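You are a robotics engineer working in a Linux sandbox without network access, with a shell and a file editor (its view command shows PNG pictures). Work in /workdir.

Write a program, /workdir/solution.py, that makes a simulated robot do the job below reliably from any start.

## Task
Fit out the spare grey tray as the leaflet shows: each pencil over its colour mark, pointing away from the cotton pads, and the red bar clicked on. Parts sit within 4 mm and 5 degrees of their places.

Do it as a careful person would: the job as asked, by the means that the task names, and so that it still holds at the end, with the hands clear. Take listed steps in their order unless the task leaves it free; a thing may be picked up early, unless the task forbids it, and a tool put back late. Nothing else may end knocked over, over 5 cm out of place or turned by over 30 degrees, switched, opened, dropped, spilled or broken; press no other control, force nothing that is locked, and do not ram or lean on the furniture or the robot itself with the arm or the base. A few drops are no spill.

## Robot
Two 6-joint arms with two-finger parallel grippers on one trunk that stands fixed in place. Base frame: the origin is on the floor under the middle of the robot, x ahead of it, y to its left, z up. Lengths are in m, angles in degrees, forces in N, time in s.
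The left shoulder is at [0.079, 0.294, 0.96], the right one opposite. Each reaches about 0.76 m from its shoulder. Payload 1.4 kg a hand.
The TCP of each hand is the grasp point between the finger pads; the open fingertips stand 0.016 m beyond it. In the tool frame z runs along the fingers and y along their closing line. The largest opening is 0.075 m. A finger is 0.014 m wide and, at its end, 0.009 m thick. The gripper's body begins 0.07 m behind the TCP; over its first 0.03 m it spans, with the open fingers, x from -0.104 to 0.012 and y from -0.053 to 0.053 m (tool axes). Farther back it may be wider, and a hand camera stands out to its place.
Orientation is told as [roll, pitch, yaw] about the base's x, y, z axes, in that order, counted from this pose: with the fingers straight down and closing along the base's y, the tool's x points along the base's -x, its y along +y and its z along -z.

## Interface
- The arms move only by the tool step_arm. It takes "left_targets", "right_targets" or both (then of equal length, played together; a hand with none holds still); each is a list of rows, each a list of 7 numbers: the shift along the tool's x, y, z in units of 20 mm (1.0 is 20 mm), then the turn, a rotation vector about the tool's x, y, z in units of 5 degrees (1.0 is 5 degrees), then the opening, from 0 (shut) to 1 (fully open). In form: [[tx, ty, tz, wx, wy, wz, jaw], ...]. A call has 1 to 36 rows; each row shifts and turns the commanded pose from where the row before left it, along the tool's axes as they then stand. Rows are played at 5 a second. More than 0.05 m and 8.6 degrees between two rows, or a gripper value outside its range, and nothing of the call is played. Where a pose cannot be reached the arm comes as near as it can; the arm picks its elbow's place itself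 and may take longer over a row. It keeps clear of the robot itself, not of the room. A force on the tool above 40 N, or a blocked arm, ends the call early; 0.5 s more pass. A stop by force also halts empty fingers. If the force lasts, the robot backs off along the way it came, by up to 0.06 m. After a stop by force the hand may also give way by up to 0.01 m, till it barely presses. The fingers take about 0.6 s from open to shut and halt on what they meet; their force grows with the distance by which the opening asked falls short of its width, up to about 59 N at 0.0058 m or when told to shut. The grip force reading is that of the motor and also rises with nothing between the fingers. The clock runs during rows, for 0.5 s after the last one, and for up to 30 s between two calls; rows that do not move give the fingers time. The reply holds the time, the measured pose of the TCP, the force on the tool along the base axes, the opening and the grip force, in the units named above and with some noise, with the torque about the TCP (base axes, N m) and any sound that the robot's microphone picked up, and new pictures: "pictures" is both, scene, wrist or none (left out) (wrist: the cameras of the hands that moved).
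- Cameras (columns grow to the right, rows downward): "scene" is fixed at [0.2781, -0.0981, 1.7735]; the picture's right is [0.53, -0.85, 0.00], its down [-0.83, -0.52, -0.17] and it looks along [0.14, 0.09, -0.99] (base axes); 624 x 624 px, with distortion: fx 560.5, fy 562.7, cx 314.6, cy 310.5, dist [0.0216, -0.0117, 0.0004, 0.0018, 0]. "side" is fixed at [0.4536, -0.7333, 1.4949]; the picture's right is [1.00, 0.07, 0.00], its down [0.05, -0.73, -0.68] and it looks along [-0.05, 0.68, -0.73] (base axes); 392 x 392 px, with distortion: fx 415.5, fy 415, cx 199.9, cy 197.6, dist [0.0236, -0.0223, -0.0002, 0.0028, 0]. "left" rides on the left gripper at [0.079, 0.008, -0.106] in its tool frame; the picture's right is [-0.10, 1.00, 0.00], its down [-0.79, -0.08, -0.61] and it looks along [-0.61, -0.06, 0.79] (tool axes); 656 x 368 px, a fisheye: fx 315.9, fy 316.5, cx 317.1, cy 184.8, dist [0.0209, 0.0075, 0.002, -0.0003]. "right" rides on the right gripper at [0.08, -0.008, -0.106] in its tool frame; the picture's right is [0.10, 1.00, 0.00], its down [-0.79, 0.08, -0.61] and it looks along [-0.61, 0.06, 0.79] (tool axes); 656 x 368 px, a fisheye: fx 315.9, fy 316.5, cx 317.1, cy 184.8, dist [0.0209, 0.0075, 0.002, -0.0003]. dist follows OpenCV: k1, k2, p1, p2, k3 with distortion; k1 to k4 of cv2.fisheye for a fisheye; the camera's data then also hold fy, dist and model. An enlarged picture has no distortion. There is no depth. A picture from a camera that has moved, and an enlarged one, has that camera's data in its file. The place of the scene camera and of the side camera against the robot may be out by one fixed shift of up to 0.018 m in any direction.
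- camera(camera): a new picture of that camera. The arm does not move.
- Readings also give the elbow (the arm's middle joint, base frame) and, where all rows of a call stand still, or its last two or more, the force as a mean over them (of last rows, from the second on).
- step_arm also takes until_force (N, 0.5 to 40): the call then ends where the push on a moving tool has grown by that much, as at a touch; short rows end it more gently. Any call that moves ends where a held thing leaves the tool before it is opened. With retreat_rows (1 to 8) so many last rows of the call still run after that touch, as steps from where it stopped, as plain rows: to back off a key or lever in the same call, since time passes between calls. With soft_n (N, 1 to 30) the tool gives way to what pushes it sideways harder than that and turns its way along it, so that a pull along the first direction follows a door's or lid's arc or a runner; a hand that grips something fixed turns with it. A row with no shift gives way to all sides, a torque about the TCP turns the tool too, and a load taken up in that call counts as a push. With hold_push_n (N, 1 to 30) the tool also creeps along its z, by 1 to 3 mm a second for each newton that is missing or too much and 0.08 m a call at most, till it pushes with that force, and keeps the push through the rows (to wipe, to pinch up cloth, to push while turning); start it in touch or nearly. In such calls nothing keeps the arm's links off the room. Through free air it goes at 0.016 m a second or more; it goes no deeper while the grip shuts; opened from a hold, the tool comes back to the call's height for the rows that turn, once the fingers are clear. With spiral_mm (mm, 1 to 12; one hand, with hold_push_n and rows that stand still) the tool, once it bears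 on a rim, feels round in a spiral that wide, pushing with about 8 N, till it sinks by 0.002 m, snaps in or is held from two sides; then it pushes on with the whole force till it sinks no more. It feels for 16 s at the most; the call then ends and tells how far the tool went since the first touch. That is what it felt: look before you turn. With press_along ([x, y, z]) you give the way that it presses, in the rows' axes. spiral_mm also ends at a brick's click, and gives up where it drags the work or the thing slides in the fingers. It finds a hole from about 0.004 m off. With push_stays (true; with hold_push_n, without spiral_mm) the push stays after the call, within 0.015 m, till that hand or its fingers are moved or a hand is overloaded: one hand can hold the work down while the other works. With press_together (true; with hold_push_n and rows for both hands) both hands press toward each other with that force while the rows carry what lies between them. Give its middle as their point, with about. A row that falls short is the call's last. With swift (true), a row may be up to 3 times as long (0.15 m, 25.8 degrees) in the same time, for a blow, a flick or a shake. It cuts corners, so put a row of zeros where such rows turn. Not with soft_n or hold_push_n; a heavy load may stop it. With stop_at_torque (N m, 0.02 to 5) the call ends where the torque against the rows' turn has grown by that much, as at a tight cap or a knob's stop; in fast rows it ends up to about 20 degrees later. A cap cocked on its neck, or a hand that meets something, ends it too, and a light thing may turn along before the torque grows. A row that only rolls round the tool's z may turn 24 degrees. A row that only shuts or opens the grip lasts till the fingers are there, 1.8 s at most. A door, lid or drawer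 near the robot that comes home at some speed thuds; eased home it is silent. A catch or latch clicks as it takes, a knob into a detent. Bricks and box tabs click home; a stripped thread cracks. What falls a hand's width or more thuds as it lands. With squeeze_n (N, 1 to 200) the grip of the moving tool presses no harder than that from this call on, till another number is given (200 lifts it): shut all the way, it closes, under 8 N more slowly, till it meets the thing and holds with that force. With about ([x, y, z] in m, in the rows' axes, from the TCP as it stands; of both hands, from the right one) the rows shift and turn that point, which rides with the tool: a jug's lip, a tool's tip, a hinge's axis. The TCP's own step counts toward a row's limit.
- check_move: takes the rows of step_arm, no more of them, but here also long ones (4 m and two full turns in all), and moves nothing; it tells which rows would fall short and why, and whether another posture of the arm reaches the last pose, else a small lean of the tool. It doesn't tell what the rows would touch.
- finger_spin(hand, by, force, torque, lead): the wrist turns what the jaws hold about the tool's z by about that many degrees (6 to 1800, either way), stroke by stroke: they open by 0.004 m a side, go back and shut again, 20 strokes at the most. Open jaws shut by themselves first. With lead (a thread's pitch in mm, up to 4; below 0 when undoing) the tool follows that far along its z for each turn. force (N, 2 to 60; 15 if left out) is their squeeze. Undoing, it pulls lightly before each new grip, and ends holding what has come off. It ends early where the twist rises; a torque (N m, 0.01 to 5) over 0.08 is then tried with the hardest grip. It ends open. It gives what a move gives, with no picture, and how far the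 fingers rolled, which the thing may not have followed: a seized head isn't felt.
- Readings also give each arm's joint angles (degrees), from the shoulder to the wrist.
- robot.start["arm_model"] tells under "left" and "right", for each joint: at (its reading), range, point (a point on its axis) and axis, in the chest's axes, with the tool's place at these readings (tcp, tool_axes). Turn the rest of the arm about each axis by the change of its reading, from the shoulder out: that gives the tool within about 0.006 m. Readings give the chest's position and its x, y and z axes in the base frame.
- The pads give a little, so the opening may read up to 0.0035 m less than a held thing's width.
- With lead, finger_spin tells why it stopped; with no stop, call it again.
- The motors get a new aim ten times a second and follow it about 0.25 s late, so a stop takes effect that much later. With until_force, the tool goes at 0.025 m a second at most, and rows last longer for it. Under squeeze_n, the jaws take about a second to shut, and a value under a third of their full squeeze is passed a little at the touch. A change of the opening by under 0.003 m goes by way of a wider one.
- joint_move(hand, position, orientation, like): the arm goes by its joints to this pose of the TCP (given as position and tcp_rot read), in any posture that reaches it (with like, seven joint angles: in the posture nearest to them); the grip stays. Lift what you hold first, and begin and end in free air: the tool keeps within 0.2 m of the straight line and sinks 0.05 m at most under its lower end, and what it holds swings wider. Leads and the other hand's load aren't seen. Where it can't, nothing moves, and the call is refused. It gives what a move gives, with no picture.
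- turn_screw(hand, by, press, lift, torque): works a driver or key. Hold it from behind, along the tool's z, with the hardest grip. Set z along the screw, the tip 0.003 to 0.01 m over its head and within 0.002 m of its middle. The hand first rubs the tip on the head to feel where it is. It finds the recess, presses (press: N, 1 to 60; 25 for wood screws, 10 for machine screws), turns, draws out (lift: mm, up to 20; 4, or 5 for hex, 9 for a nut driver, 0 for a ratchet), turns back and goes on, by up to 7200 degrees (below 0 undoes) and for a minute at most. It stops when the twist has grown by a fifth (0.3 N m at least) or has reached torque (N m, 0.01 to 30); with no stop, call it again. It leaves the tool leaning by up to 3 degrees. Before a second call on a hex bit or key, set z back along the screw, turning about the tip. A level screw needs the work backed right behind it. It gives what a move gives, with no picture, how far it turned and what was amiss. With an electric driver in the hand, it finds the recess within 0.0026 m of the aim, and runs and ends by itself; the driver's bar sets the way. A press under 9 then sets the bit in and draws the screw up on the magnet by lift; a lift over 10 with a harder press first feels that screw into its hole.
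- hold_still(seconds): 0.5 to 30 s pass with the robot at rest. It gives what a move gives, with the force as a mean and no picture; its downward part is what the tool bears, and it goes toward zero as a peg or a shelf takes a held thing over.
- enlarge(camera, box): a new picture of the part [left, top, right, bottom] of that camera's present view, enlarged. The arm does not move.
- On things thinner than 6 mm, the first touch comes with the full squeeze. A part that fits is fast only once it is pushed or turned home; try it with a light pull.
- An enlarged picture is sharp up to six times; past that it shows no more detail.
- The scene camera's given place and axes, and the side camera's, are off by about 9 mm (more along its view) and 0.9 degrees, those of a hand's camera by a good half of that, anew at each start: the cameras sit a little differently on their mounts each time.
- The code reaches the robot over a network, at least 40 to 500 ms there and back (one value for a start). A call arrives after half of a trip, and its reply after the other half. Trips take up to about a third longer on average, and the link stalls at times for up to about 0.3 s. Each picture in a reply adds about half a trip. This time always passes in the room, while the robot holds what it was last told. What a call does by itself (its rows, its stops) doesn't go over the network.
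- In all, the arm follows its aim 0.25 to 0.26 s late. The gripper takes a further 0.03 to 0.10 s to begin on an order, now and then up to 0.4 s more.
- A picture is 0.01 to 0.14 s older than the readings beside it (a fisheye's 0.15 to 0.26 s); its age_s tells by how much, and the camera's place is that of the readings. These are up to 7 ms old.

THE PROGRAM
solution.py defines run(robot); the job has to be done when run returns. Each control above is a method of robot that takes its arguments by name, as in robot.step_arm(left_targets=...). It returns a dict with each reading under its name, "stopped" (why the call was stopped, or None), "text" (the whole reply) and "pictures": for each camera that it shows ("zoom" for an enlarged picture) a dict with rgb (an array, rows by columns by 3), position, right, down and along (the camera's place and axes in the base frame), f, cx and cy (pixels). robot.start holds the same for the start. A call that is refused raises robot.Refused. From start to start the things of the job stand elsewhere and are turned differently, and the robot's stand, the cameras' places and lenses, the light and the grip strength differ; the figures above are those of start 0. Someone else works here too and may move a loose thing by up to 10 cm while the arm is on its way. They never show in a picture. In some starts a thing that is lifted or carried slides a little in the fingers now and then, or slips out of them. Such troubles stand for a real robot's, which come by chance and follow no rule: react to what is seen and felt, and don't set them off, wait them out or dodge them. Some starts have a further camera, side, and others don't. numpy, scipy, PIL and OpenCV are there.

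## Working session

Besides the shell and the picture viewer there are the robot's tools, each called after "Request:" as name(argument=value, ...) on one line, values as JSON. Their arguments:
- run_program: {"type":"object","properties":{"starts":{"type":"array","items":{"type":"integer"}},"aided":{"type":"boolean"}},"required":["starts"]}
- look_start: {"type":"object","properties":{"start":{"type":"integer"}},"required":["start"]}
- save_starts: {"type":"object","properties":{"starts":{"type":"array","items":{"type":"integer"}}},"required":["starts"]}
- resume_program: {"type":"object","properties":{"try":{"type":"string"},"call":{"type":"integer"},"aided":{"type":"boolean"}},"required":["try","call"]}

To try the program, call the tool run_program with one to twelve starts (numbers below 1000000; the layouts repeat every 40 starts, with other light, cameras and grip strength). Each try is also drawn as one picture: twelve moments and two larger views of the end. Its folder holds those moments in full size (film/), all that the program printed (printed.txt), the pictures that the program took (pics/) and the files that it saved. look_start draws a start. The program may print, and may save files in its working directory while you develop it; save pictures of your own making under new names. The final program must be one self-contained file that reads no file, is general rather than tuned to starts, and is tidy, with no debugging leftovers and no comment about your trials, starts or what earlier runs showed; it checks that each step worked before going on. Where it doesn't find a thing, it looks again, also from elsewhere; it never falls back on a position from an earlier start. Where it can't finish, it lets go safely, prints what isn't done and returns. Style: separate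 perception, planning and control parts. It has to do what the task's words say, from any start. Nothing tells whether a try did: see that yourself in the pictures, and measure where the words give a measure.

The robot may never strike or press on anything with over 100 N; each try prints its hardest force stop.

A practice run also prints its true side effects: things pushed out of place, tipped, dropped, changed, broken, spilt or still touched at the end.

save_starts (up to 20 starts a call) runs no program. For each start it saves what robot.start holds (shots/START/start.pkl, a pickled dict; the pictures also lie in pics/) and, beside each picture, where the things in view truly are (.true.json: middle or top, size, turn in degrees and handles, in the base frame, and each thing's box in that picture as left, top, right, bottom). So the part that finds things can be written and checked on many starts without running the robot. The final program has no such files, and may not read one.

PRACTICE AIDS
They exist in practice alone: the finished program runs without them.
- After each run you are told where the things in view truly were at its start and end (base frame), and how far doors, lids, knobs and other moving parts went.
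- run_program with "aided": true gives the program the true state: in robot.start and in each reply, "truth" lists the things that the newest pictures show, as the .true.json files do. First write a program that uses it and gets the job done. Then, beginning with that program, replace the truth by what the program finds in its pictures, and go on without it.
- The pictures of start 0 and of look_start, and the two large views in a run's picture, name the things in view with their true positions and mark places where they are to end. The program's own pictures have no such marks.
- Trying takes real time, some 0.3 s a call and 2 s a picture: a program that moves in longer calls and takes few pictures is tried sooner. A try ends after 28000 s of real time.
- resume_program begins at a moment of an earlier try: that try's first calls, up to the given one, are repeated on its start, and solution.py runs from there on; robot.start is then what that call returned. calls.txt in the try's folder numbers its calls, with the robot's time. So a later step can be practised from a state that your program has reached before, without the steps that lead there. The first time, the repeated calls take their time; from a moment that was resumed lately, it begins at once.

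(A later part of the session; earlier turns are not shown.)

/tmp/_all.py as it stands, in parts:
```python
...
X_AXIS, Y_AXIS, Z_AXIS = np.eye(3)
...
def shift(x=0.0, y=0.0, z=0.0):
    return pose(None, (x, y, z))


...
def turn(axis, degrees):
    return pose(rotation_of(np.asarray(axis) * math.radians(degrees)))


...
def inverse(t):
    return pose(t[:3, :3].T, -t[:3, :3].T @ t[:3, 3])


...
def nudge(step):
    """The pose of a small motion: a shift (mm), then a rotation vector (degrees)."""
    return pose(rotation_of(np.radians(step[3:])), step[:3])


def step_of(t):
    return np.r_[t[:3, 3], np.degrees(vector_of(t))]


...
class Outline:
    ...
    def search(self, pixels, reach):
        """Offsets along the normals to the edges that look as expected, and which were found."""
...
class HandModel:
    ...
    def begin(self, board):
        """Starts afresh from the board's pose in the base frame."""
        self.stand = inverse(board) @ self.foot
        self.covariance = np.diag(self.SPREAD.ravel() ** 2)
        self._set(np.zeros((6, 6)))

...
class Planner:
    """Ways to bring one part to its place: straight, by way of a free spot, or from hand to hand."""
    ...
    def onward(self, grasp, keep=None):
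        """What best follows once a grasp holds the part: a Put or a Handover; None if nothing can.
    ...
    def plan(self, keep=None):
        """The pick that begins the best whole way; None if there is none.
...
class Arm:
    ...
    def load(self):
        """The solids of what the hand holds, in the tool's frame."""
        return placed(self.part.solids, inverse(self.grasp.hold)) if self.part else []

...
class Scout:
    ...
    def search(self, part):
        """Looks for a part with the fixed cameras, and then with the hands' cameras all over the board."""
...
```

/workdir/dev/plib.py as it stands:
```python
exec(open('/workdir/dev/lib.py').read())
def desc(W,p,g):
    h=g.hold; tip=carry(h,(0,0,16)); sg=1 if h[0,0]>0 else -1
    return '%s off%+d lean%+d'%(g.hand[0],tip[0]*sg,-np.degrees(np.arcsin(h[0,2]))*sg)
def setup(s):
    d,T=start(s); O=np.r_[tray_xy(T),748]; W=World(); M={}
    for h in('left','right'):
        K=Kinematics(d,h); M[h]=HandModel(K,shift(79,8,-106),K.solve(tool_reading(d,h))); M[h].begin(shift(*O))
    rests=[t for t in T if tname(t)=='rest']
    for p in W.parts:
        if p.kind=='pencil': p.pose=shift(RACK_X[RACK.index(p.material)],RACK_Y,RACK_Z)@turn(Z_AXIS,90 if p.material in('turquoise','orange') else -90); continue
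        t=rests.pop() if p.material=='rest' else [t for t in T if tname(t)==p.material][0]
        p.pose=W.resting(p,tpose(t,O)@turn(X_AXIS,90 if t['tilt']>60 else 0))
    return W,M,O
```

```bash
cd /workdir; cat > dev/m1.py <<'E'
import pickle,glob,sys,numpy as np
for d in sorted(sum((glob.glob(f'/workdir/runs/{r}_start*') for r in sys.argv[1:]),[])):
    try: R=pickle.load(open(d+'/rec.pkl','rb'))
    except Exception: continue
    last={}; out=[]; shut=0
    for i,(n,k,x) in enumerate(R):
        if 'left_opening' in x and max(x['left_grip_force'],x['right_grip_force'])>5: shut=i
        T=x.get('truth') or []
        for t in T:
            if 'centre' not in t or 'rest' in t['name']: continue
            c=np.array(t['centre'])*1000; nm=t['name']
            if nm in last and np.linalg.norm(c-last[nm][0])>8 and (shut<last[nm][1] or (abs(c[2]-last[nm][0][2])<10 and np.linalg.norm(c-last[nm][0])<110 and c[2]<775 and last[nm][0][2]<775)): out.append('%s@%d-%d %.0f%s'%(nm[:10],last[nm][1],i,np.linalg.norm(c-last[nm][0]),'*'*(shut<last[nm][1])))
            last[nm]=(c,i)
    if out: print(d[-11:],out[:6])
E
python dev/m1.py 020 022 029; sed -n '/^\[437/,/^\[545/p' runs/029_start12/out.txt | grep -vE "look r|look l" | cut -c1-135 | head -60
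```

```text
/020_start1 ['banded cot@307-308 9', 'banded cot@314-315 9', 'green bloc@328-329 8', 'pink block@345-346 9', 'pink block@369-370 8']
/020_start2 ['tray divid@49-50 8']
/020_start3 ['banded cot@284-285 10', 'green bloc@313-314 8', 'pink block@327-328 9', 'pink block@348-349 8', 'clip bar@382-383 9']
/020_start5 ['banded cot@369-370 8', 'banded cot@390-391 9', 'green bloc@411-412 9', 'pink block@428-429 8', 'clip bar@456-457 8']
/020_start7 ['blush stud@154-155 9', 'blush stud@200-201 10', 'blush stud@216-217 8']
/020_start8 ['carmine st@273-274 8']
/020_start9 ['tray divid@50-51 9', 'banded cot@336-337 10', 'green bloc@359-360 8', 'green bloc@369-370 9']
/022_start1 ['banded cot@371-372 9', 'green bloc@392-393 9', 'pink block@413-414 8']
022_start10 ['clip bar@410-411 12']
022_start12 ['carmine st@476-477 40*', 'banded cot@645-646 9', 'pink block@686-687 14']
/022_start2 ['banded cot@490-491 9', 'green bloc@507-508 8', 'green bloc@524-525 9']
/022_start3 ['tray divid@44-45 9', 'green bloc@455-456 8', 'pink block@471-472 9']
/022_start5 ['banded cot@290-291 8', 'banded cot@297-298 9']
/022_start7 ['banded cot@338-339 10', 'banded cot@339-340 9', 'pink block@386-387 9']
/022_start8 ['tray divid@45-46 8']
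/022_start9 ['pink block@370-371 8', 'clip bar@405-406 8']
029_start12 ['green bloc@426-427 8', 'pink block@449-450 12', 'pink block@490-491 8', 'pink block@506-507 8', 'pink block@509-510 8', 'pink block@527-528 8']
029_start14 ['tray divid@47-48 8']
/029_start2 ['tray divid@54-55 9', 'banded cot@353-354 9', 'green bloc@384-385 9', 'pink block@407-408 9']
029_start21 ['tray divid@46-47 9']
029_start22 ['banded cot@303-304 9', 'clip bar@369-370 9']
/029_start3 ['pink block@329-330 9', 'clip bar@397-398 8']
/029_start5 ['banded cot@327-328 8', 'pink block@375-376 8']
/029_start7 ['banded cot@319-320 8', 'banded cot@330-331 8', 'green bloc@351-352 9', 'pink block@373-374 8']
[437 1099]   in_place green eraser sh 0.97 n 35 g 0.62 d (-0.4 -0.2 0.3 -1.2 -1.2 0.1)   TRUE-est (0.5 0.6 0.5) tilt 0 h15
[437 1099]   SEEN green eraser True (-1.5 -1.1 -0.8 0.4 0.3 0.2) TRUE (-1.0 -0.5 -0.3) tilt 0 h15
[437 1099] ===== pink eraser r2394
[437 1099]   plan 10.4 r tip(0.0 0.0 4.3) z(-1.7 0.0 -9.8) w23.6 open 34 roll -30
[442 1122]   track pink eraser sh 0.92 n 45 g 0.91 d (-0.3 -1.5 0.2 0.7 -0.2 -0.3)   TRUE-est (-0.7 -0.5 2.0) tilt 14 h25
[442 1122]   plan 11.3 r tip(0.0 0.0 4.3) z(-1.7 0.0 -9.8) w23.6 open 34 roll -30
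[443 1128]    jaw 33.6 -> 34.7 0.0 (0.0 -0.0 0.0)
[445 1131]    creep (0.6 0.2 2.9 0.1 -0.1 -0.1) F (-4.3 -2.0 1.8)
[446 1132]    creep (0.6 0.2 2.9 0.1 -0.1 0.0) F (0.5 0.1 3.5)
[447 1132]    creep (0.5 0.2 2.8 0.1 -0.1 0.0) F (0.9 0.2 4.0)
[448 1133]    creep (0.4 0.1 2.8 0.1 -0.1 0.0) F (-0.9 1.1 3.6)
[449 1134]    creep (0.1 -0.0 5.5 0.0 0.0 0.0) F (-2.1 -0.6 5.1)
[450 1137]    jaw 0.0 -> 0.1 27.3 (0.9 0.5 0.9)
[450 1137] PRINT pink eraser: the fingers have not shut on it
[450 1137]   free_hands
[451 1138]    jaw 5.1 -> 6.0 0.0 (2.0 0.7 2.0)
[452 1139]    creep (-0.1 0.6 1.0 0.1 -0.2 0.0) F (3.3 -0.1 0.1)
[454 1143] ===== pink eraser r2439
[454 1143]   plan 10.3 r tip(15.5 0.0 3.4) z(-1.7 0.0 -9.8) w23.6 open 38 roll -30
[456 1146]   track pink eraser sh 0.62 n 29 g 0.81 d (1.3 -6.2 1.4 -0.4 0.2 0.3)   TRUE-est (3.9 -0.1 -4.3) tilt 0 h15
[456 1146]   plan 11.7 r tip(15.5 0.0 3.4) z(-1.7 0.0 -9.8) w23.6 open 38 roll -30
[457 1151]    jaw 37.6 -> 38.2 0.1 (0.2 0.1 0.5)
[459 1154]    creep (1.5 0.5 3.9 0.1 -0.3 -0.1) F (0.3 0.9 0.6)
[460 1155]    creep (1.3 0.5 2.2 0.1 -0.3 0.0) F (-4.2 -2.6 2.1)
[461 1156]    creep (1.4 0.6 3.2 0.2 -0.5 0.0) F (5.3 0.5 2.5)
[462 1157]    creep (1.6 1.0 3.5 0.2 -0.3 0.1) F (3.0 -0.3 2.1)
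[462 1157] PRINT pink eraser: the fingers have met something
[462 1157]   free_hands
[463 1158]    jaw 42.9 -> 42.8 0.0 (0.3 0.1 0.4)
[464 1160]    creep (1.2 1.0 2.1 0.2 -0.5 0.0) F (5.0 1.0 -0.6)
[466 1163] ===== pink eraser r2463
[466 1163]   plan 12.4 r tip(15.5 0.0 4.3) z(1.7 0.0 -9.8) w23.6 open 38 roll -30
[468 1174]   track pink eraser sh 0.64 n 38 g 0.78 d (-1.5 -1.0 0.3 -0.5 -0.4 -1.1)   TRUE-est (2.4 0.9 -4.3) tilt 0 h15
[468 1174]   plan 12.2 r tip(15.5 0.0 4.3) z(1.7 0.0 -9.8) w23.6 open 38 roll -30
[469 1178]    jaw 37.6 -> 37.8 0.1 (-0.0 0.0 1.6)
[471 1182]    creep (1.0 -0.2 2.1 -0.1 0.0 -0.1) F (-4.0 -1.7 0.9)
[472 1182]    creep (2.6 0.8 2.4 0.2 -0.6 -0.0) F (1.0 0.6 -0.1)
[473 1184]    creep (1.2 0.3 2.3 0.1 -0.3 -0.0) F (1.7 1.4 0.4)
[474 1184]    creep (1.7 0.4 2.2 0.1 -0.2 -0.0) F (-1.4 -1.1 1.7)
[475 1185]    creep (1.4 0.4 5.8 0.1 -0.1 0.0) F (-1.9 -1.2 1.6)
[476 1188]    jaw 0.0 -> 0.0 32.2 (1.6 0.6 4.1)
[476 1188] PRINT pink eraser: the fingers have not shut on it
[476 1188]   free_hands
[477 1189]    jaw 5.0 -> 6.1 0.0 (1.5 0.5 3.4)
[478 1191]    creep (2.3 1.0 2.4 0.2 -0.6 0.0) F (3.6 1.3 0.0)
[480 1194] ===== pink eraser r2497
[480 1194]   plan 11.8 r tip(-15.5 0.0 2.3) z(-3.4 0.0 -9.4) w23.6 open 38 roll -30
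[482 1203]   track pink eraser sh 0.90 n 47 g 0.88 d (-0.3 -8.2 -2.5 -10.4 3.8 -5.1)   TRUE-est (0.3 0.1 -0.3) tilt 0 h15
[482 1203]   plan 10.5 r tip(-15.5 0.0 1.6) z(-1.7 0.0 -9.8) w23.6 open 36 roll -21
[483 1210]    jaw 36.5 -> 37.8 0.0 (0.0 0.2 0.2)
[485 1213]    creep (0.9 0.5 2.4 0.0 0.1 0.1) F (-1.4 0.6 1.5)
[486 1214]    creep (1.4 0.7 2.2 0.1 -0.1 0.1) F (0.0 0.8 1.3)
[487 1215]    creep (1.4 0.6 2.1 0.1 -0.2 0.1) F (0.7 0.6 -0.3)
[488 1216]    creep (1.4 0.7 2.2 0.1 -0.2 0.1) F (0.9 0.6 -0.8)
[489 1217]    creep (1.0 0.4 5.0 0.1 -0.3 0.0) F (-5.5 -0.7 2.4)
[490 1218]    jaw 0.0 -> 24.4 22.1 (0.6 0.3 1.7)
[491 1220]    creep (0.9 0.3 0.9 0.0 -0.0 -0.0) F (4.6 1.2 -2.3)
[494 1226]   in_hand pink eraser sh 0.60 n 25 g 0.74 d (0.4 0.6 -0.2 -0.0 0.1 0.8)   TRUE-est (0.5 -0.4 -0.1) tilt 17 h22
[494 1226]   nest (0.0 0.0 0.0 0.0 0.0 180.0)
[496 1229]   in_hand pink eraser sh 0.82 n 28 g 0.74 d (0.3 0.2 0.4 -0.0 -0.3 0.1)   TRUE-est (0.8 0.1 -0.7) tilt 17 h22
```

```bash
cd /workdir; sed -n 86,96p runs/029_start24/calls.txt | cut -c1-150; python - <<'E'
import pickle
R=pickle.load(open('runs/029_start24/rec.pkl','rb'))
rows=[[[round(v,5) for v in r] for r in R[i][1]['right_targets']] for i in (91,92,93)]
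print([len(r) for r in rows])
open('solution.py','w').write('''
import numpy as np
from scipy.spatial.transform import Rotation
ROWS=%r
def run(robot):
    def show(tag,x):
        Rm=Rotation.from_euler('xyz',x['right_tcp_rot'],degrees=True).as_matrix()@np.diag([-1,1,-1.]); p=np.array(x['right_position'])
        T=[t for t in x['truth'] if 'rest' in t['name']]; t=min(T,key=lambda t:np.linalg.norm(t['centre']-p))
        print(tag,x['time_s'],(Rm.T@(t['centre']-p)*1000).round(1),t['tilt'],t['foot_top_z'],x['right_opening'],x['right_grip_force'],x['stopped'])
    show('0',robot.step_arm(right_targets=[[0]*7],pictures='wrist'))
    for k,rows in enumerate(ROWS):
        for i in range(0,len(rows),3):
            show('%%d.%%d'%%(k,i),robot.step_arm(right_targets=rows[i:i+3],pictures='wrist'))
'''%rows)
E
```

```text
86 210.2 s step_arm
87 211.6 s step_arm
88 213.0 s step_arm
89 213.8 s step_arm
90 215.7 s step_arm
91 216.9 s step_arm
92 218.3 s step_arm
93 223.1 s step_arm
94 223.9 s step_arm
95 226.0 s step_arm
96 226.8 s step_arm
[3, 4, 19]
```

Request:
resume_program(try="029_start24", call=90, aided=true)

```text
start 24: the program ran to its end; ended at 226 s after 11 calls; force stops 0; side effects: pt rest0 is still touched; picture: runs/031_start24/film.png
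truly, at the start (base frame, m): tray divider middle [0.581, 0.075, 0.761], turned -90.0 degrees; pencil rest middle [0.625, -0.007, 0.757], turned 88.0 degrees; pencil rest middle [0.581, -0.209, 0.757], turned -94.0 degrees; carmine studio pencil middle [0.472, 0.23, 0.767], turned -90.0 degrees; tangerine studio pencil middle [0.586, 0.23, 0.767], turned 90.0 degrees; lemon studio pencil middle [0.358, 0.23, 0.767], turned -90.0 degrees; leaf studio pencil middle [0.548, 0.23, 0.767], turned -90.0 degrees; turquoise studio pencil middle [0.434, 0.23, 0.767], turned 90.0 degrees; cobalt studio pencil middle [0.624, 0.23, 0.767], turned -90.0 degrees; plum studio pencil middle [0.396, 0.23, 0.767], turned -90.0 degrees; blush studio pencil middle [0.51, 0.23, 0.767], turned -90.0 degrees; banded cotton pad bundle middle [0.344, -0.364, 0.758], turned 171.0 degrees; pink block eraser middle [0.64, -0.173, 0.755], turned 94.0 degrees; green block eraser middle [0.549, -0.109, 0.755], turned 167.0 degrees; clip bar middle [0.483, -0.366, 0.756], turned -75.0 degrees
truly, at the end (base frame, m): tray divider middle [0.407, -0.007, 0.765], turned -90.0 degrees; pencil rest middle [0.405, -0.152, 0.789], turned 89.0 degrees; pencil rest middle [0.406, -0.05, 0.761], turned -90.0 degrees; carmine studio pencil middle [0.472, 0.23, 0.767], turned -90.0 degrees; tangerine studio pencil middle [0.586, 0.23, 0.767], turned 90.0 degrees; lemon studio pencil middle [0.358, 0.23, 0.767], turned -90.0 degrees; leaf studio pencil middle [0.548, 0.23, 0.767], turned -90.0 degrees; turquoise studio pencil middle [0.434, 0.23, 0.767], turned 90.0 degrees; cobalt studio pencil middle [0.624, 0.23, 0.767], turned -90.0 degrees; plum studio pencil middle [0.396, 0.23, 0.767], turned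 -90.0 degrees; blush studio pencil middle [0.51, 0.23, 0.767], turned -90.0 degrees; banded cotton pad bundle middle [0.344, -0.364, 0.758], turned 171.0 degrees; pink block eraser middle [0.64, -0.173, 0.755], turned 94.0 degrees; green block eraser middle [0.549, -0.109, 0.755], turned 167.0 degrees; clip bar middle [0.483, -0.366, 0.756], turned -75.0 degrees; spare grey tray middle [0.406, -0.045, 0.763], turned -90.0 degrees
0 214.4 [-26.6  -5.3  31.3] 12 [0.748, 0.767] 0.0054 25.8 None
0.0 215.7 [-25.   -4.5  32. ] 12 [0.758, 0.777] 0.0054 26.0 None
1.0 216.9 [-18.9  -4.3  42.6] 15 [0.752, 0.791] 0.0051 24.1 None
1.3 217.8 [-18.4  -4.8  42.3] 15 [0.76, 0.799] 0.0051 24.2 None
2.0 219.0 [-18.6  -4.4  42.6] 14 [0.807, 0.847] 0.0051 23.6 None
2.3 220.2 [-18.9  -5.   42.3] 12 [0.822, 0.861] 0.0051 24.3 None
2.6 221.4 [-19.4  -4.3  42. ] 11 [0.828, 0.866] 0.0051 24.2 None
2.9 222.6 [-19.5  -3.3  42.4] 10 [0.826, 0.865] 0.0051 24.1 None
2.12 223.8 [-20.6  -4.2  41.6] 9 [0.818, 0.856] 0.0051 23.9 None
2.15 225.0 [-21.1  -3.6  41.1] 8 [0.792, 0.829] 0.0051 23.5 None
2.18 225.8 [-21.6  -3.1  40.9] 9 [0.77, 0.808] 0.0051 23.1 None
```

```bash
cd /workdir; cat > dev/m2.py <<'E'
import glob,re,sys,numpy as np
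for d in sorted(sum((glob.glob(f'/workdir/runs/{r}_start*') for r in sys.argv[1:]),[])):
    n=0; out=[]; first=False; ho=False
    for l in open(d+'/out.txt'):
        if 'jaw 0.0' in l: first=True
        if 'HANDOVER' in l: ho=True
        if '=====' in l: ho=False
        m=re.search(r'\[(\d+).*in_hand (.*?) sh.* d \((.*?)\)(.*)TRUE-est \((.*?)\)',l)
        if m:
            dd=np.array(m[3].split(),float); e=np.array(m[5].split(),float); n+=first
            if not ho and (np.abs(dd[:3]).max()>4 or abs(dd[4])>3 or abs(e[2])>3.5): out.append('%s %s d%s e%s%s'%(m[1],m[2][:8],dd[[0,2,4]].round().astype(int),e.round().astype(int),'F'*('FAIL' in m[4])))
            first=False
    print(d[-11:],n,'; '.join(out[:4]))
E
python dev/m2.py 020 022 029
```

```text
/020_start1 17 108 second p d[ 2 -1  1] e[ 3 -2  7]; 130 second p d[4 0 0] e[-3  0 12]; 132 second p d[0 0 0] e[-5 -1 11]
020_start10 7 
/020_start2 2 72 first pe d[0 0 0] e[0 0 4]
/020_start3 16 
/020_start5 20 260 blue pen d[0 0 0] e[0 0 4]; 317 yellow p d[2 0 0] e[0 0 4]; 334 orange p d[0 0 0] e[ 2 -2  4]
/020_start7 15 152 pink pen d[0 0 0] e[ -4 -25   4]F; 175 pink pen d[5 0 0] e[ -2 -14   0]F; 197 pink pen d[5 0 0] e[  0 -12  -3]F; 220 pink pen d[5 0 0] e[-1 -5  0]
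/020_start8 13 
/020_start9 16 47 divider d[-6  0  0] e[ 1  0 -1]; 83 first pe d[-5  0  0] e[5 0 1]
/022_start1 15 291 orange p d[0 0 0] e[1 1 4]
022_start10 17 
022_start12 14 
022_start14 10 99 first pe d[1 0 0] e[-1  0 -6]; 107 first pe d[1 0 0] e[-1 -1 -6]; 132 first pe d[0 0 0] e[ 0 -2 -6]; 134 first pe d[0 0 0] e[-1 -1 -6]
/022_start2 19 77 first pe d[0 0 0] e[0 0 5]
/022_start3 19 
/022_start5 16 
/022_start7 16 323 red penc d[-3  0  0] e[3 0 4]
/022_start8 11 96 second p d[1 0 0] e[ 0  0 -4]; 98 second p d[0 0 0] e[ 0  0 -4]
/022_start9 15 
029_start12 20 309 orange p d[18  0  0] e[ 0 37  2]; 330 orange p d[-1  0  0] e[2 1 7]; 333 orange p d[0 0 0] e[2 0 6]
029_start14 14 
/029_start2 17 
029_start20 1 
029_start21 1 
029_start22 16 
029_start23 1 
029_start24 3 94 second p d[ 2 -1  0] e[  1   1 -11]; 96 second p d[0 0 0] e[  0   2 -14]
/029_start3 18 
/029_start5 17 359 green er d[-1  0  0] e[-2  1  4]
/029_start7 17 
/029_start8 11 
```

```bash
cd /workdir; cat > dev/t43.py <<'E'
exec(open('/workdir/dev/plib.py').read())
def f1(v): return '('+' '.join('%.1f'%x for x in v)+')'
S=pickle.load(open('runs/029_start14/sights.pkl','rb'))
for dx,tilt in ((0,0),(-6,0),(6,0),(0,1.5),(0,-1.5)):
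  for off in (0,1):
    W,M,O=setup(14)
    for h in M: M[h].begin(shift(*(O+[dx,0,0]))@turn(Y_AXIS,tilt))
    for p in W.parts[:10]: p.pose=p.goal
    if off: W.parts[9].pose=W.parts[9].goal@nudge(np.array([4.9,-.3,0,0,-.2,0]))
    p=W.parts[10]; P=Planner(W,M,p); k=P.plan()
    print(dx,tilt,off,k and ('%.1f'%k.cost,desc(W,p,k.grasp),f1(step_of(inverse(p.goal)@P.onward(k.grasp).place))))
E
python dev/t43.py; grep -E "plan|=====|lower" runs/029_start14/out.txt | cut -c1-110 | sed -n '/yellow/,$p' | head -12;  for s in 2 7 8; do grep -A12 "===== red pencil" runs/029_start$s/out.txt | grep -E "plan|lower" | cut -c1-110 | tail -2; done; sed -n 60,164p src/31_fit.py
```

```text
0 0 0 ('5.8', 'l off+26 lean+0', '(0.0 0.0 15.0 -26.0 0.0 0.0)')
0 0 1 ('5.8', 'l off+26 lean+0', '(0.0 0.0 15.0 -26.0 0.0 0.0)')
-6 0 0 ('7.4', 'l off+26 lean+0', '(0.0 0.0 15.0 -26.0 0.0 0.0)')
-6 0 1 ('7.4', 'l off+26 lean+0', '(0.0 0.0 15.0 -26.0 0.0 0.0)')
6 0 0 ('4.9', 'l off+26 lean+0', '(0.0 0.0 15.0 -26.0 0.0 0.0)')
6 0 1 ('4.9', 'l off+26 lean+0', '(0.0 0.0 15.0 -26.0 0.0 0.0)')
0 1.5 0 ('5.6', 'l off+26 lean+0', '(0.0 0.0 15.0 -26.0 0.0 0.0)')
0 1.5 1 ('5.6', 'l off+26 lean+0', '(0.0 0.0 15.0 -26.0 0.0 0.0)')
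0 -1.5 0 ('6.3', 'l off+26 lean+0', '(0.0 0.0 15.0 -26.0 0.0 0.0)')
0 -1.5 1 ('6.3', 'l off+26 lean+0', '(0.0 0.0 15.0 -26.0 0.0 0.0)')
[386 918] ===== yellow pencil r2375
[386 918]   plan 36.5 l tip(-26.5 0.0 -3.8) z(0.0 0.0 -10.0) w7.1 open 23 roll -30
[388 929]   plan 37.0 l tip(-26.5 0.0 -3.8) z(0.0 0.0 -10.0) w7.1 open 23 roll -30
[399 953]   lower (0.0 0.0 15.0 -26.0 0.0 0.0)
[411 969] ===== orange pencil r2441
[411 969]   plan 7.5 l tip(-26.5 0.0 -3.8) z(0.0 0.0 -10.0) w7.1 open 23 roll 0
[413 980]   plan 7.5 l tip(-26.5 0.0 -3.8) z(0.0 0.0 -10.0) w7.1 open 23 roll 0
[421 1004]   lower (4.6 -0.0 15.0 -26.0 0.0 0.0)
[433 1024] ===== orange pencil r2509
[435 1027]   plan None
[435 1027] ===== red pencil r2524
[435 1027]   plan None
[330 902]   plan 5.6 r tip(26.5 0.0 -3.1) z(-1.7 0.0 -9.8) w7.1 open 23 roll 12
[338 921]   lower (0.0 0.0 15.0 -26.0 0.0 0.0)
[270 667]   plan 6.9 r tip(26.5 0.0 -3.8) z(0.0 0.0 -10.0) w7.1 open 23 roll 12
[278 695]   lower (0.0 0.0 15.0 -26.0 0.0 0.0)
[268 679]   plan 6.5 l tip(-26.5 0.0 -3.8) z(0.0 0.0 -10.0) w7.1 open 23 roll 0
[276 707]   lower (0.0 0.0 15.0 -26.0 0.0 0.0)
        spans = edges[:, 1] - edges[:, 0]
        track = view.project(edges[:, :1] + shares[:, None] * spans[:, None])
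        run = np.linalg.norm(np.diff(track, axis=1), axis=2).clip(1e-6, 400)
        run = np.cumsum(np.pad(run, ((0, 0), (1, 0))), axis=1)
        which, places = [np.zeros(0, int)], [np.zeros(0)]
        for k in np.flatnonzero((run[:, -1] > 3) & view.shows(track, -60).any(1)):
            count = max(1, int(run[k, -1] / spacing))
            places.append(np.interp((np.arange(count) + 0.5) / count * run[k, -1], run[k], shares))
            which.append(np.full(count, k))
        which, places = np.concatenate(which), np.concatenate(places)
        points = edges[which, 0] + places[:, None] * spans[which]
        inside = view.shows(view.project(points), 4)
        points, which = points[inside], which[inside]
        return points, unit(spans[which]), unit(middles[which] - points), owners[which]

    def search(self, pixels, reach):
        """Offsets along the normals to the edges that look as expected, and which were found."""
        steps = np.arange(-math.ceil(reach) - 3, math.ceil(reach) + 3.1, 0.5)
        along = self.normals[:, ::-1] * [1, -1]
        line = pixels[:, None] + steps[None, :, None] * self.normals[:, None]
        tones = sum(self.view.sample(line + k * along[:, None]) for k in (-1.2, 0, 1.2)) / 3
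        before = (tones[:, 1:-11] + tones[:, 2:-10] + tones[:, 3:-9]) / 3
        after = (tones[:, 11:-1] + tones[:, 10:-2] + tones[:, 9:-3]) / 3
        change = shade_split(after - before)
        size = np.linalg.norm(self.contrast, axis=1)[:, None]
        match = (change * self.contrast[:, None]).sum(2) / size
        stray = np.sqrt(np.maximum((change ** 2).sum(2) - match ** 2, 0))
        score = (np.minimum(match, size + 0.1 * match) - 0.25 * (match - 1.8 * size).clip(0, 2 * size)
                 - 0.5 * stray) / size
        rows = np.arange(len(pixels))
        best = (score * (1 - 0.3 * (steps[6:-6] / (reach + 1)) ** 2)).argmax(1)
        colours = np.exp(tones)
        direction = unit(np.exp(after[rows, best]) - np.exp(before[rows, best]))
        slope = ((colours[:, 2:] - colours[:, :-2]) * direction[:, None]).sum(2)
        window = best[:, None] + 5 + np.arange(-3, 4)
        peak = window[rows, slope[rows[:, None], window].argmax(1)]
        window = peak[:, None] + np.arange(-2, 3)
        weight = np.maximum(slope[rows[:, None], window] - 0.4 * slope[rows, peak][:, None], 0) + 1e-9
        offsets = (weight * steps[window + 1]).sum(1) / weight.sum(1)
        found = (score[rows, best] > np.minimum(0.22, 0.08 / size[:, 0])) & (match[rows, best] > 0.05)
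        found &= self.view.shows(pixels, 3)
        return offsets, found


class Fit:
    """A body's pose fitted to its edges in some views.

    `spread` (6 x k) holds the small motions, in the body's frame, that the guess may be out by.
    `share` is the part of the edge points that lie on an edge of the picture after the fit;
    a crease, which the light may hide, does not count against it.
    """

    def __init__(self, views, solids, guess, spread, scenery, reach):
        self.guess, self.spread, self.pose = guess, np.asarray(spread, float), guess
        self.state = np.zeros(self.spread.shape[1])
        self.information = np.eye(len(self.state))
        self.share, self.count, self.missed = 0.0, 0, 0
        drawn = None
        for limit in self._reaches(reach):
            if drawn is None or self._moved(drawn) > 1.5:
                self.outlines = [Outline(v, solids, self.pose, scenery) for v in views]
                self.outlines = [o for o in self.outlines if len(o.points)]
                drawn = self.pose
            if not self.outlines:
                return
            self._improve(limit)

    @staticmethod
    def _reaches(reach):
        while reach > 3:
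            yield reach
            reach *= 0.6
        yield from (3, 2.5)

    def _moved(self, drawn):
        return np.percentile(np.linalg.norm(self._pixels(self.pose) - self._pixels(drawn), axis=1), 90)

    def _pixels(self, t):
        return np.concatenate([o.view.project(carry(t, o.points)) for o in self.outlines])

    def _pose_at(self, state):
        return self.guess @ nudge(self.spread @ state)

    def _improve(self, reach):
        normals = np.concatenate([o.normals for o in self.outlines])
        pixels = self._pixels(self.pose)
        searches = [o.search(o.view.project(carry(self.pose, o.points)), reach) for o in self.outlines]
        offsets, found = map(np.concatenate, zip(*searches))
        slopes = np.stack([((self._pixels(self._pose_at(self.state + 0.01 * e)) - pixels)
                            * normals).sum(1) / 0.01 for e in np.eye(len(self.state))], 1)
        _, group, sizes = np.unique(np.concatenate([o.materials for o in self.outlines]),
                                    return_inverse=True, return_counts=True)
        trust = found / (1 + sizes[group] / 70) / (EDGE_NOISE + 0.15 * reach) ** 2
        step = np.zeros_like(self.state)
        for scale in np.geomspace(max(reach * 0.7, 1.0), max(reach * 0.25, 0.6), 6):
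            weights = trust / (1 + ((offsets - slopes @ step) / scale) ** 2) ** 2
            self.information = slopes.T @ (weights[:, None] * slopes) + np.eye(len(step))
            step = np.linalg.solve(self.information, slopes.T @ (weights * offsets) - self.state)
        self.state = self.state + step
        self.pose = self._pose_at(self.state)
        tolerance = np.concatenate([o.tolerance for o in self.outlines])
        self.matched = found & (np.abs(offsets - slopes @ step) < tolerance)
        self.count = self.matched.sum()
        self.missed = (~self.matched & ~np.concatenate([o.faint for o in self.outlines])).sum()
        self.share = self.count / max(self.count + self.missed, 1)
```

```bash
cd /workdir; grep -E "^\S+ \S+ mount" runs/029_start14/out.txt; sed -n 92,218p src/40_kinematics.py; python - <<'E'
import pickle,numpy as np
R=pickle.load(open('runs/029_start14/rec.pkl','rb')); m=R[0][2]['arm_model']
print(m['left']['range'],m['right']['range'])
for i in (392,400,416,423): print(i,R[i][2]['left_joint angles'],R[i][2]['left_position'],R[i][2]['left_tcp_rot'])
E
```

```text
[21 58] mount (1.7 -4.7 -8.0 -0.4 0.0 -0.1) off (0.6 0.6 -0.0 3.0 -0.7 -0.5)
[38 109] mount (-0.5 -0.1 -0.2 -0.3 -0.0 0.1) off (0.3 0.5 0.4 4.1 0.6 -1.6)
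class HandModel:
    """Where a hand truly is in the board's frame: a Kalman filter over the arm's errors.

    The rows of the state are the error of the arm's stand and of the camera's seat, and for each
    joint its offset, its give under load, its backlash, and a rest that fades as the arm moves.
    `lens` is the camera's given pose on the tool, `mount` its pose as found from the fingers.
    """

    SPREAD = np.array([[25, 25, 15, 1.2, 1.2, 1.5], [5, 5, 5, 0.8, 0.8, 0.8], [1.5] * 6,
                       [0.1, 0.2, 0.3, 0.6, 1.0, 1.0], [0.4] * 6, [0.15] * 6])
    BACKLASH = np.array([0.17, 0.10, 0.07, 0.07, 0.08, 0.06])
    SLIP = np.diag(np.r_[25, 25, 3, 0.2, 0.2, 3, np.zeros(30)]) ** 2
    NOISE = np.diag([0.15, 0.15, 0.15, 0.04, 0.04, 0.04]) ** 2

    def __init__(self, kinematics, lens, joints):
        self.kinematics, self.lens, self.mount = kinematics, lens, lens
        self.joints, self.play = joints, np.zeros(6)
        self.foot = shift(*kinematics.points[0])
        self.begin(np.eye(4))

    def begin(self, board):
        """Starts afresh from the board's pose in the base frame."""
        self.stand = inverse(board) @ self.foot
        self.covariance = np.diag(self.SPREAD.ravel() ** 2)
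        self._set(np.zeros((6, 6)))

    def _set(self, state):
        self.state = state
        self.base = self.stand @ nudge(state[0]) @ inverse(self.foot)
        self.seat = self.lens @ nudge(state[1])

    def _bend(self, joints):
        offset, give, _, rest = self.state[2:]
        return offset + give * self.kinematics.loads(joints) + rest

    def camera(self):
        bent = self.joints + self._bend(self.joints) + (1 + self.state[4]) * self.play
        return self.base @ self.kinematics.forward(bent) @ self.seat

    def tool(self):
        return self.camera() @ inverse(self.mount)

    def tool_at(self, joints):
        return self.base @ self.kinematics.forward(joints + self._bend(joints)) @ self.seat @ inverse(self.mount)

    def in_base(self, tool):
        """A true pose of the tool as the bent arm holds it in the base frame."""
        return inverse(self.base) @ tool @ self.mount @ inverse(self.seat)

    def joints_for(self, tool):
        """The joint readings at which the tool truly has a pose, backlash aside."""
        bent = self.kinematics.solve(self.in_base(tool))
        return bent - self._bend(bent - self._bend(bent))

    def pass_through(self, path):
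        """Takes note of the joint readings that the arm went through."""
        travel = 0.0
        for joints in path:
            self.play = np.clip(self.play - (joints - self.joints), -self.BACKLASH, self.BACKLASH)
            travel += np.linalg.norm(joints - self.joints)
            self.joints = joints
        fade = np.ones((6, 6))
        fade[5] = math.exp(-travel / 60 - 0.01)
        self.covariance *= np.outer(fade, fade)
        self.covariance += np.diag(((1 - fade ** 2) * self.SPREAD ** 2).ravel())
        self._set(self.state * fade)

    def _slopes(self):
        per_joint = adjoint(inverse(self.lens)) @ self.kinematics.jacobian(self.joints)
        return np.hstack([adjoint(inverse(self.camera()) @ self.stand), np.eye(6), per_joint,
                          per_joint * self.kinematics.loads(self.joints), per_joint * self.play, per_joint])

    def doubt(self, loose=False):
        """The covariance of the camera's pose, in its own frame; when `loose`, the board may have moved."""
        slopes = self._slopes()
        return slopes @ (self.covariance + loose * self.SLIP) @ slopes.T + self.NOISE

    def loosen(self):
        """Takes note that the board is not where it was believed to be."""
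        self.covariance = self.covariance + self.SLIP

    def correct(self, camera, information):
        """Takes in the camera's pose as a picture gave it, and the information that the picture added."""
        for _ in range(2):
            before = self.doubt()
            gain = self.covariance @ np.linalg.solve(before, self._slopes()).T
            self._set(self.state + (gain @ step_of(inverse(self.camera()) @ camera)).reshape(6, 6))
        after = np.linalg.inv(np.linalg.inv(before) + information)
        covariance = self.covariance - gain @ (before - after) @ gain.T
        self.covariance = (covariance + covariance.T) / 2


class Lag:
    """How far the joints' readings stay behind their commands: a Kalman filter.

    The state is an offset of each joint, an offset of the tool (outward and up), the friction of
    each joint, and the share of the shoulder's load that adds to its friction.
    """

    START = np.r_[np.zeros(8), 0.25, 0.14, 0.45, 0.35, 0.42, 0.4, 0.072]
    SPREAD = np.r_[[0.15] * 6, 1.2, 1.2, [0.06] * 6, 0.015]
    DRIFT = np.r_[[0.02] * 6, 0.12, 0.2, [0.007] * 6, 0.0]
    JITTER = np.array([0.08, 0.1, 0.15, 0.15, 0.1, 0.1])

    def __init__(self, kinematics):
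        self.kinematics = kinematics
        self.state, self.covariance = self.START.copy(), np.diag(self.SPREAD ** 2)

    def _slopes(self, joints, way):
        shifts = self.kinematics.forward(joints)[:3, :3].T @ turn(Z_AXIS, joints[0])[:3, [0, 2]]
        shifts = np.linalg.lstsq(self.kinematics.jacobian(joints), np.pad(shifts, ((0, 3), (0, 0))), rcond=0.003)[0]
        return np.column_stack([np.eye(6), shifts, np.diag(way), way * np.abs(self.kinematics.loads(joints)) * np.eye(6)[1]])

    def expected(self, joints, way):
        """The lag of joints that last moved in these ways (1, -1, or 0 for none)."""
        return self._slopes(joints, way) @ self.state

    def learn(self, joints, way, lag, travel):
        """Takes in the lag that was left after some degrees of travel, for the joints that moved."""
        self.covariance += np.diag(self.DRIFT ** 2) * (0.25 + min(travel, 60) / 30)
        slopes = self._slopes(joints, way)[way != 0]
        error = lag[way != 0] - slopes @ self.state
        noise = np.diag(self.JITTER[way != 0] ** 2) + 0.4 * np.outer(slopes[:, 6], slopes[:, 6])
        weight = np.linalg.inv(slopes @ self.covariance @ slopes.T + noise)
        gain = self.covariance @ slopes.T @ weight / max(1.0, error @ weight @ error / 8)
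        self.state = self.state + gain @ error
        self.covariance = self.covariance - gain @ slopes @ self.covariance
[[-148.0, 173.0], [-88.0, 118.0], [0.0, 0.0], [2.0, 175.0], [-88.0, 88.0], [2.0, 178.0], [-118.0, 118.0]] [[-148.0, 173.0], [-88.0, 118.0], [0.0, 0.0], [2.0, 175.0], [-88.0, 88.0], [2.0, 178.0], [-118.0, 118.0]]
392 [21.8, 24.7, 0.0, 135.1, 44.3, 79.5, -70.0] [0.21, 0.2512, 0.7731] [-26.2, -0.9, -89.3]
400 [60.8, 60.8, 0.0, 54.7, 72.4, 67.0, -30.6] [0.2302, -0.095, 0.8094] [-23.8, -4.5, -88.8]
416 [9.0, 33.6, 0.0, 108.3, 34.5, 91.6, 100.4] [0.4364, 0.201, 0.7834] [-3.7, -1.0, 91.4]
423 [62.9, 61.3, 0.0, 57.5, 69.8, 66.7, -28.6] [0.2106, -0.0968, 0.7944] [-24.5, -3.2, -89.0]
```

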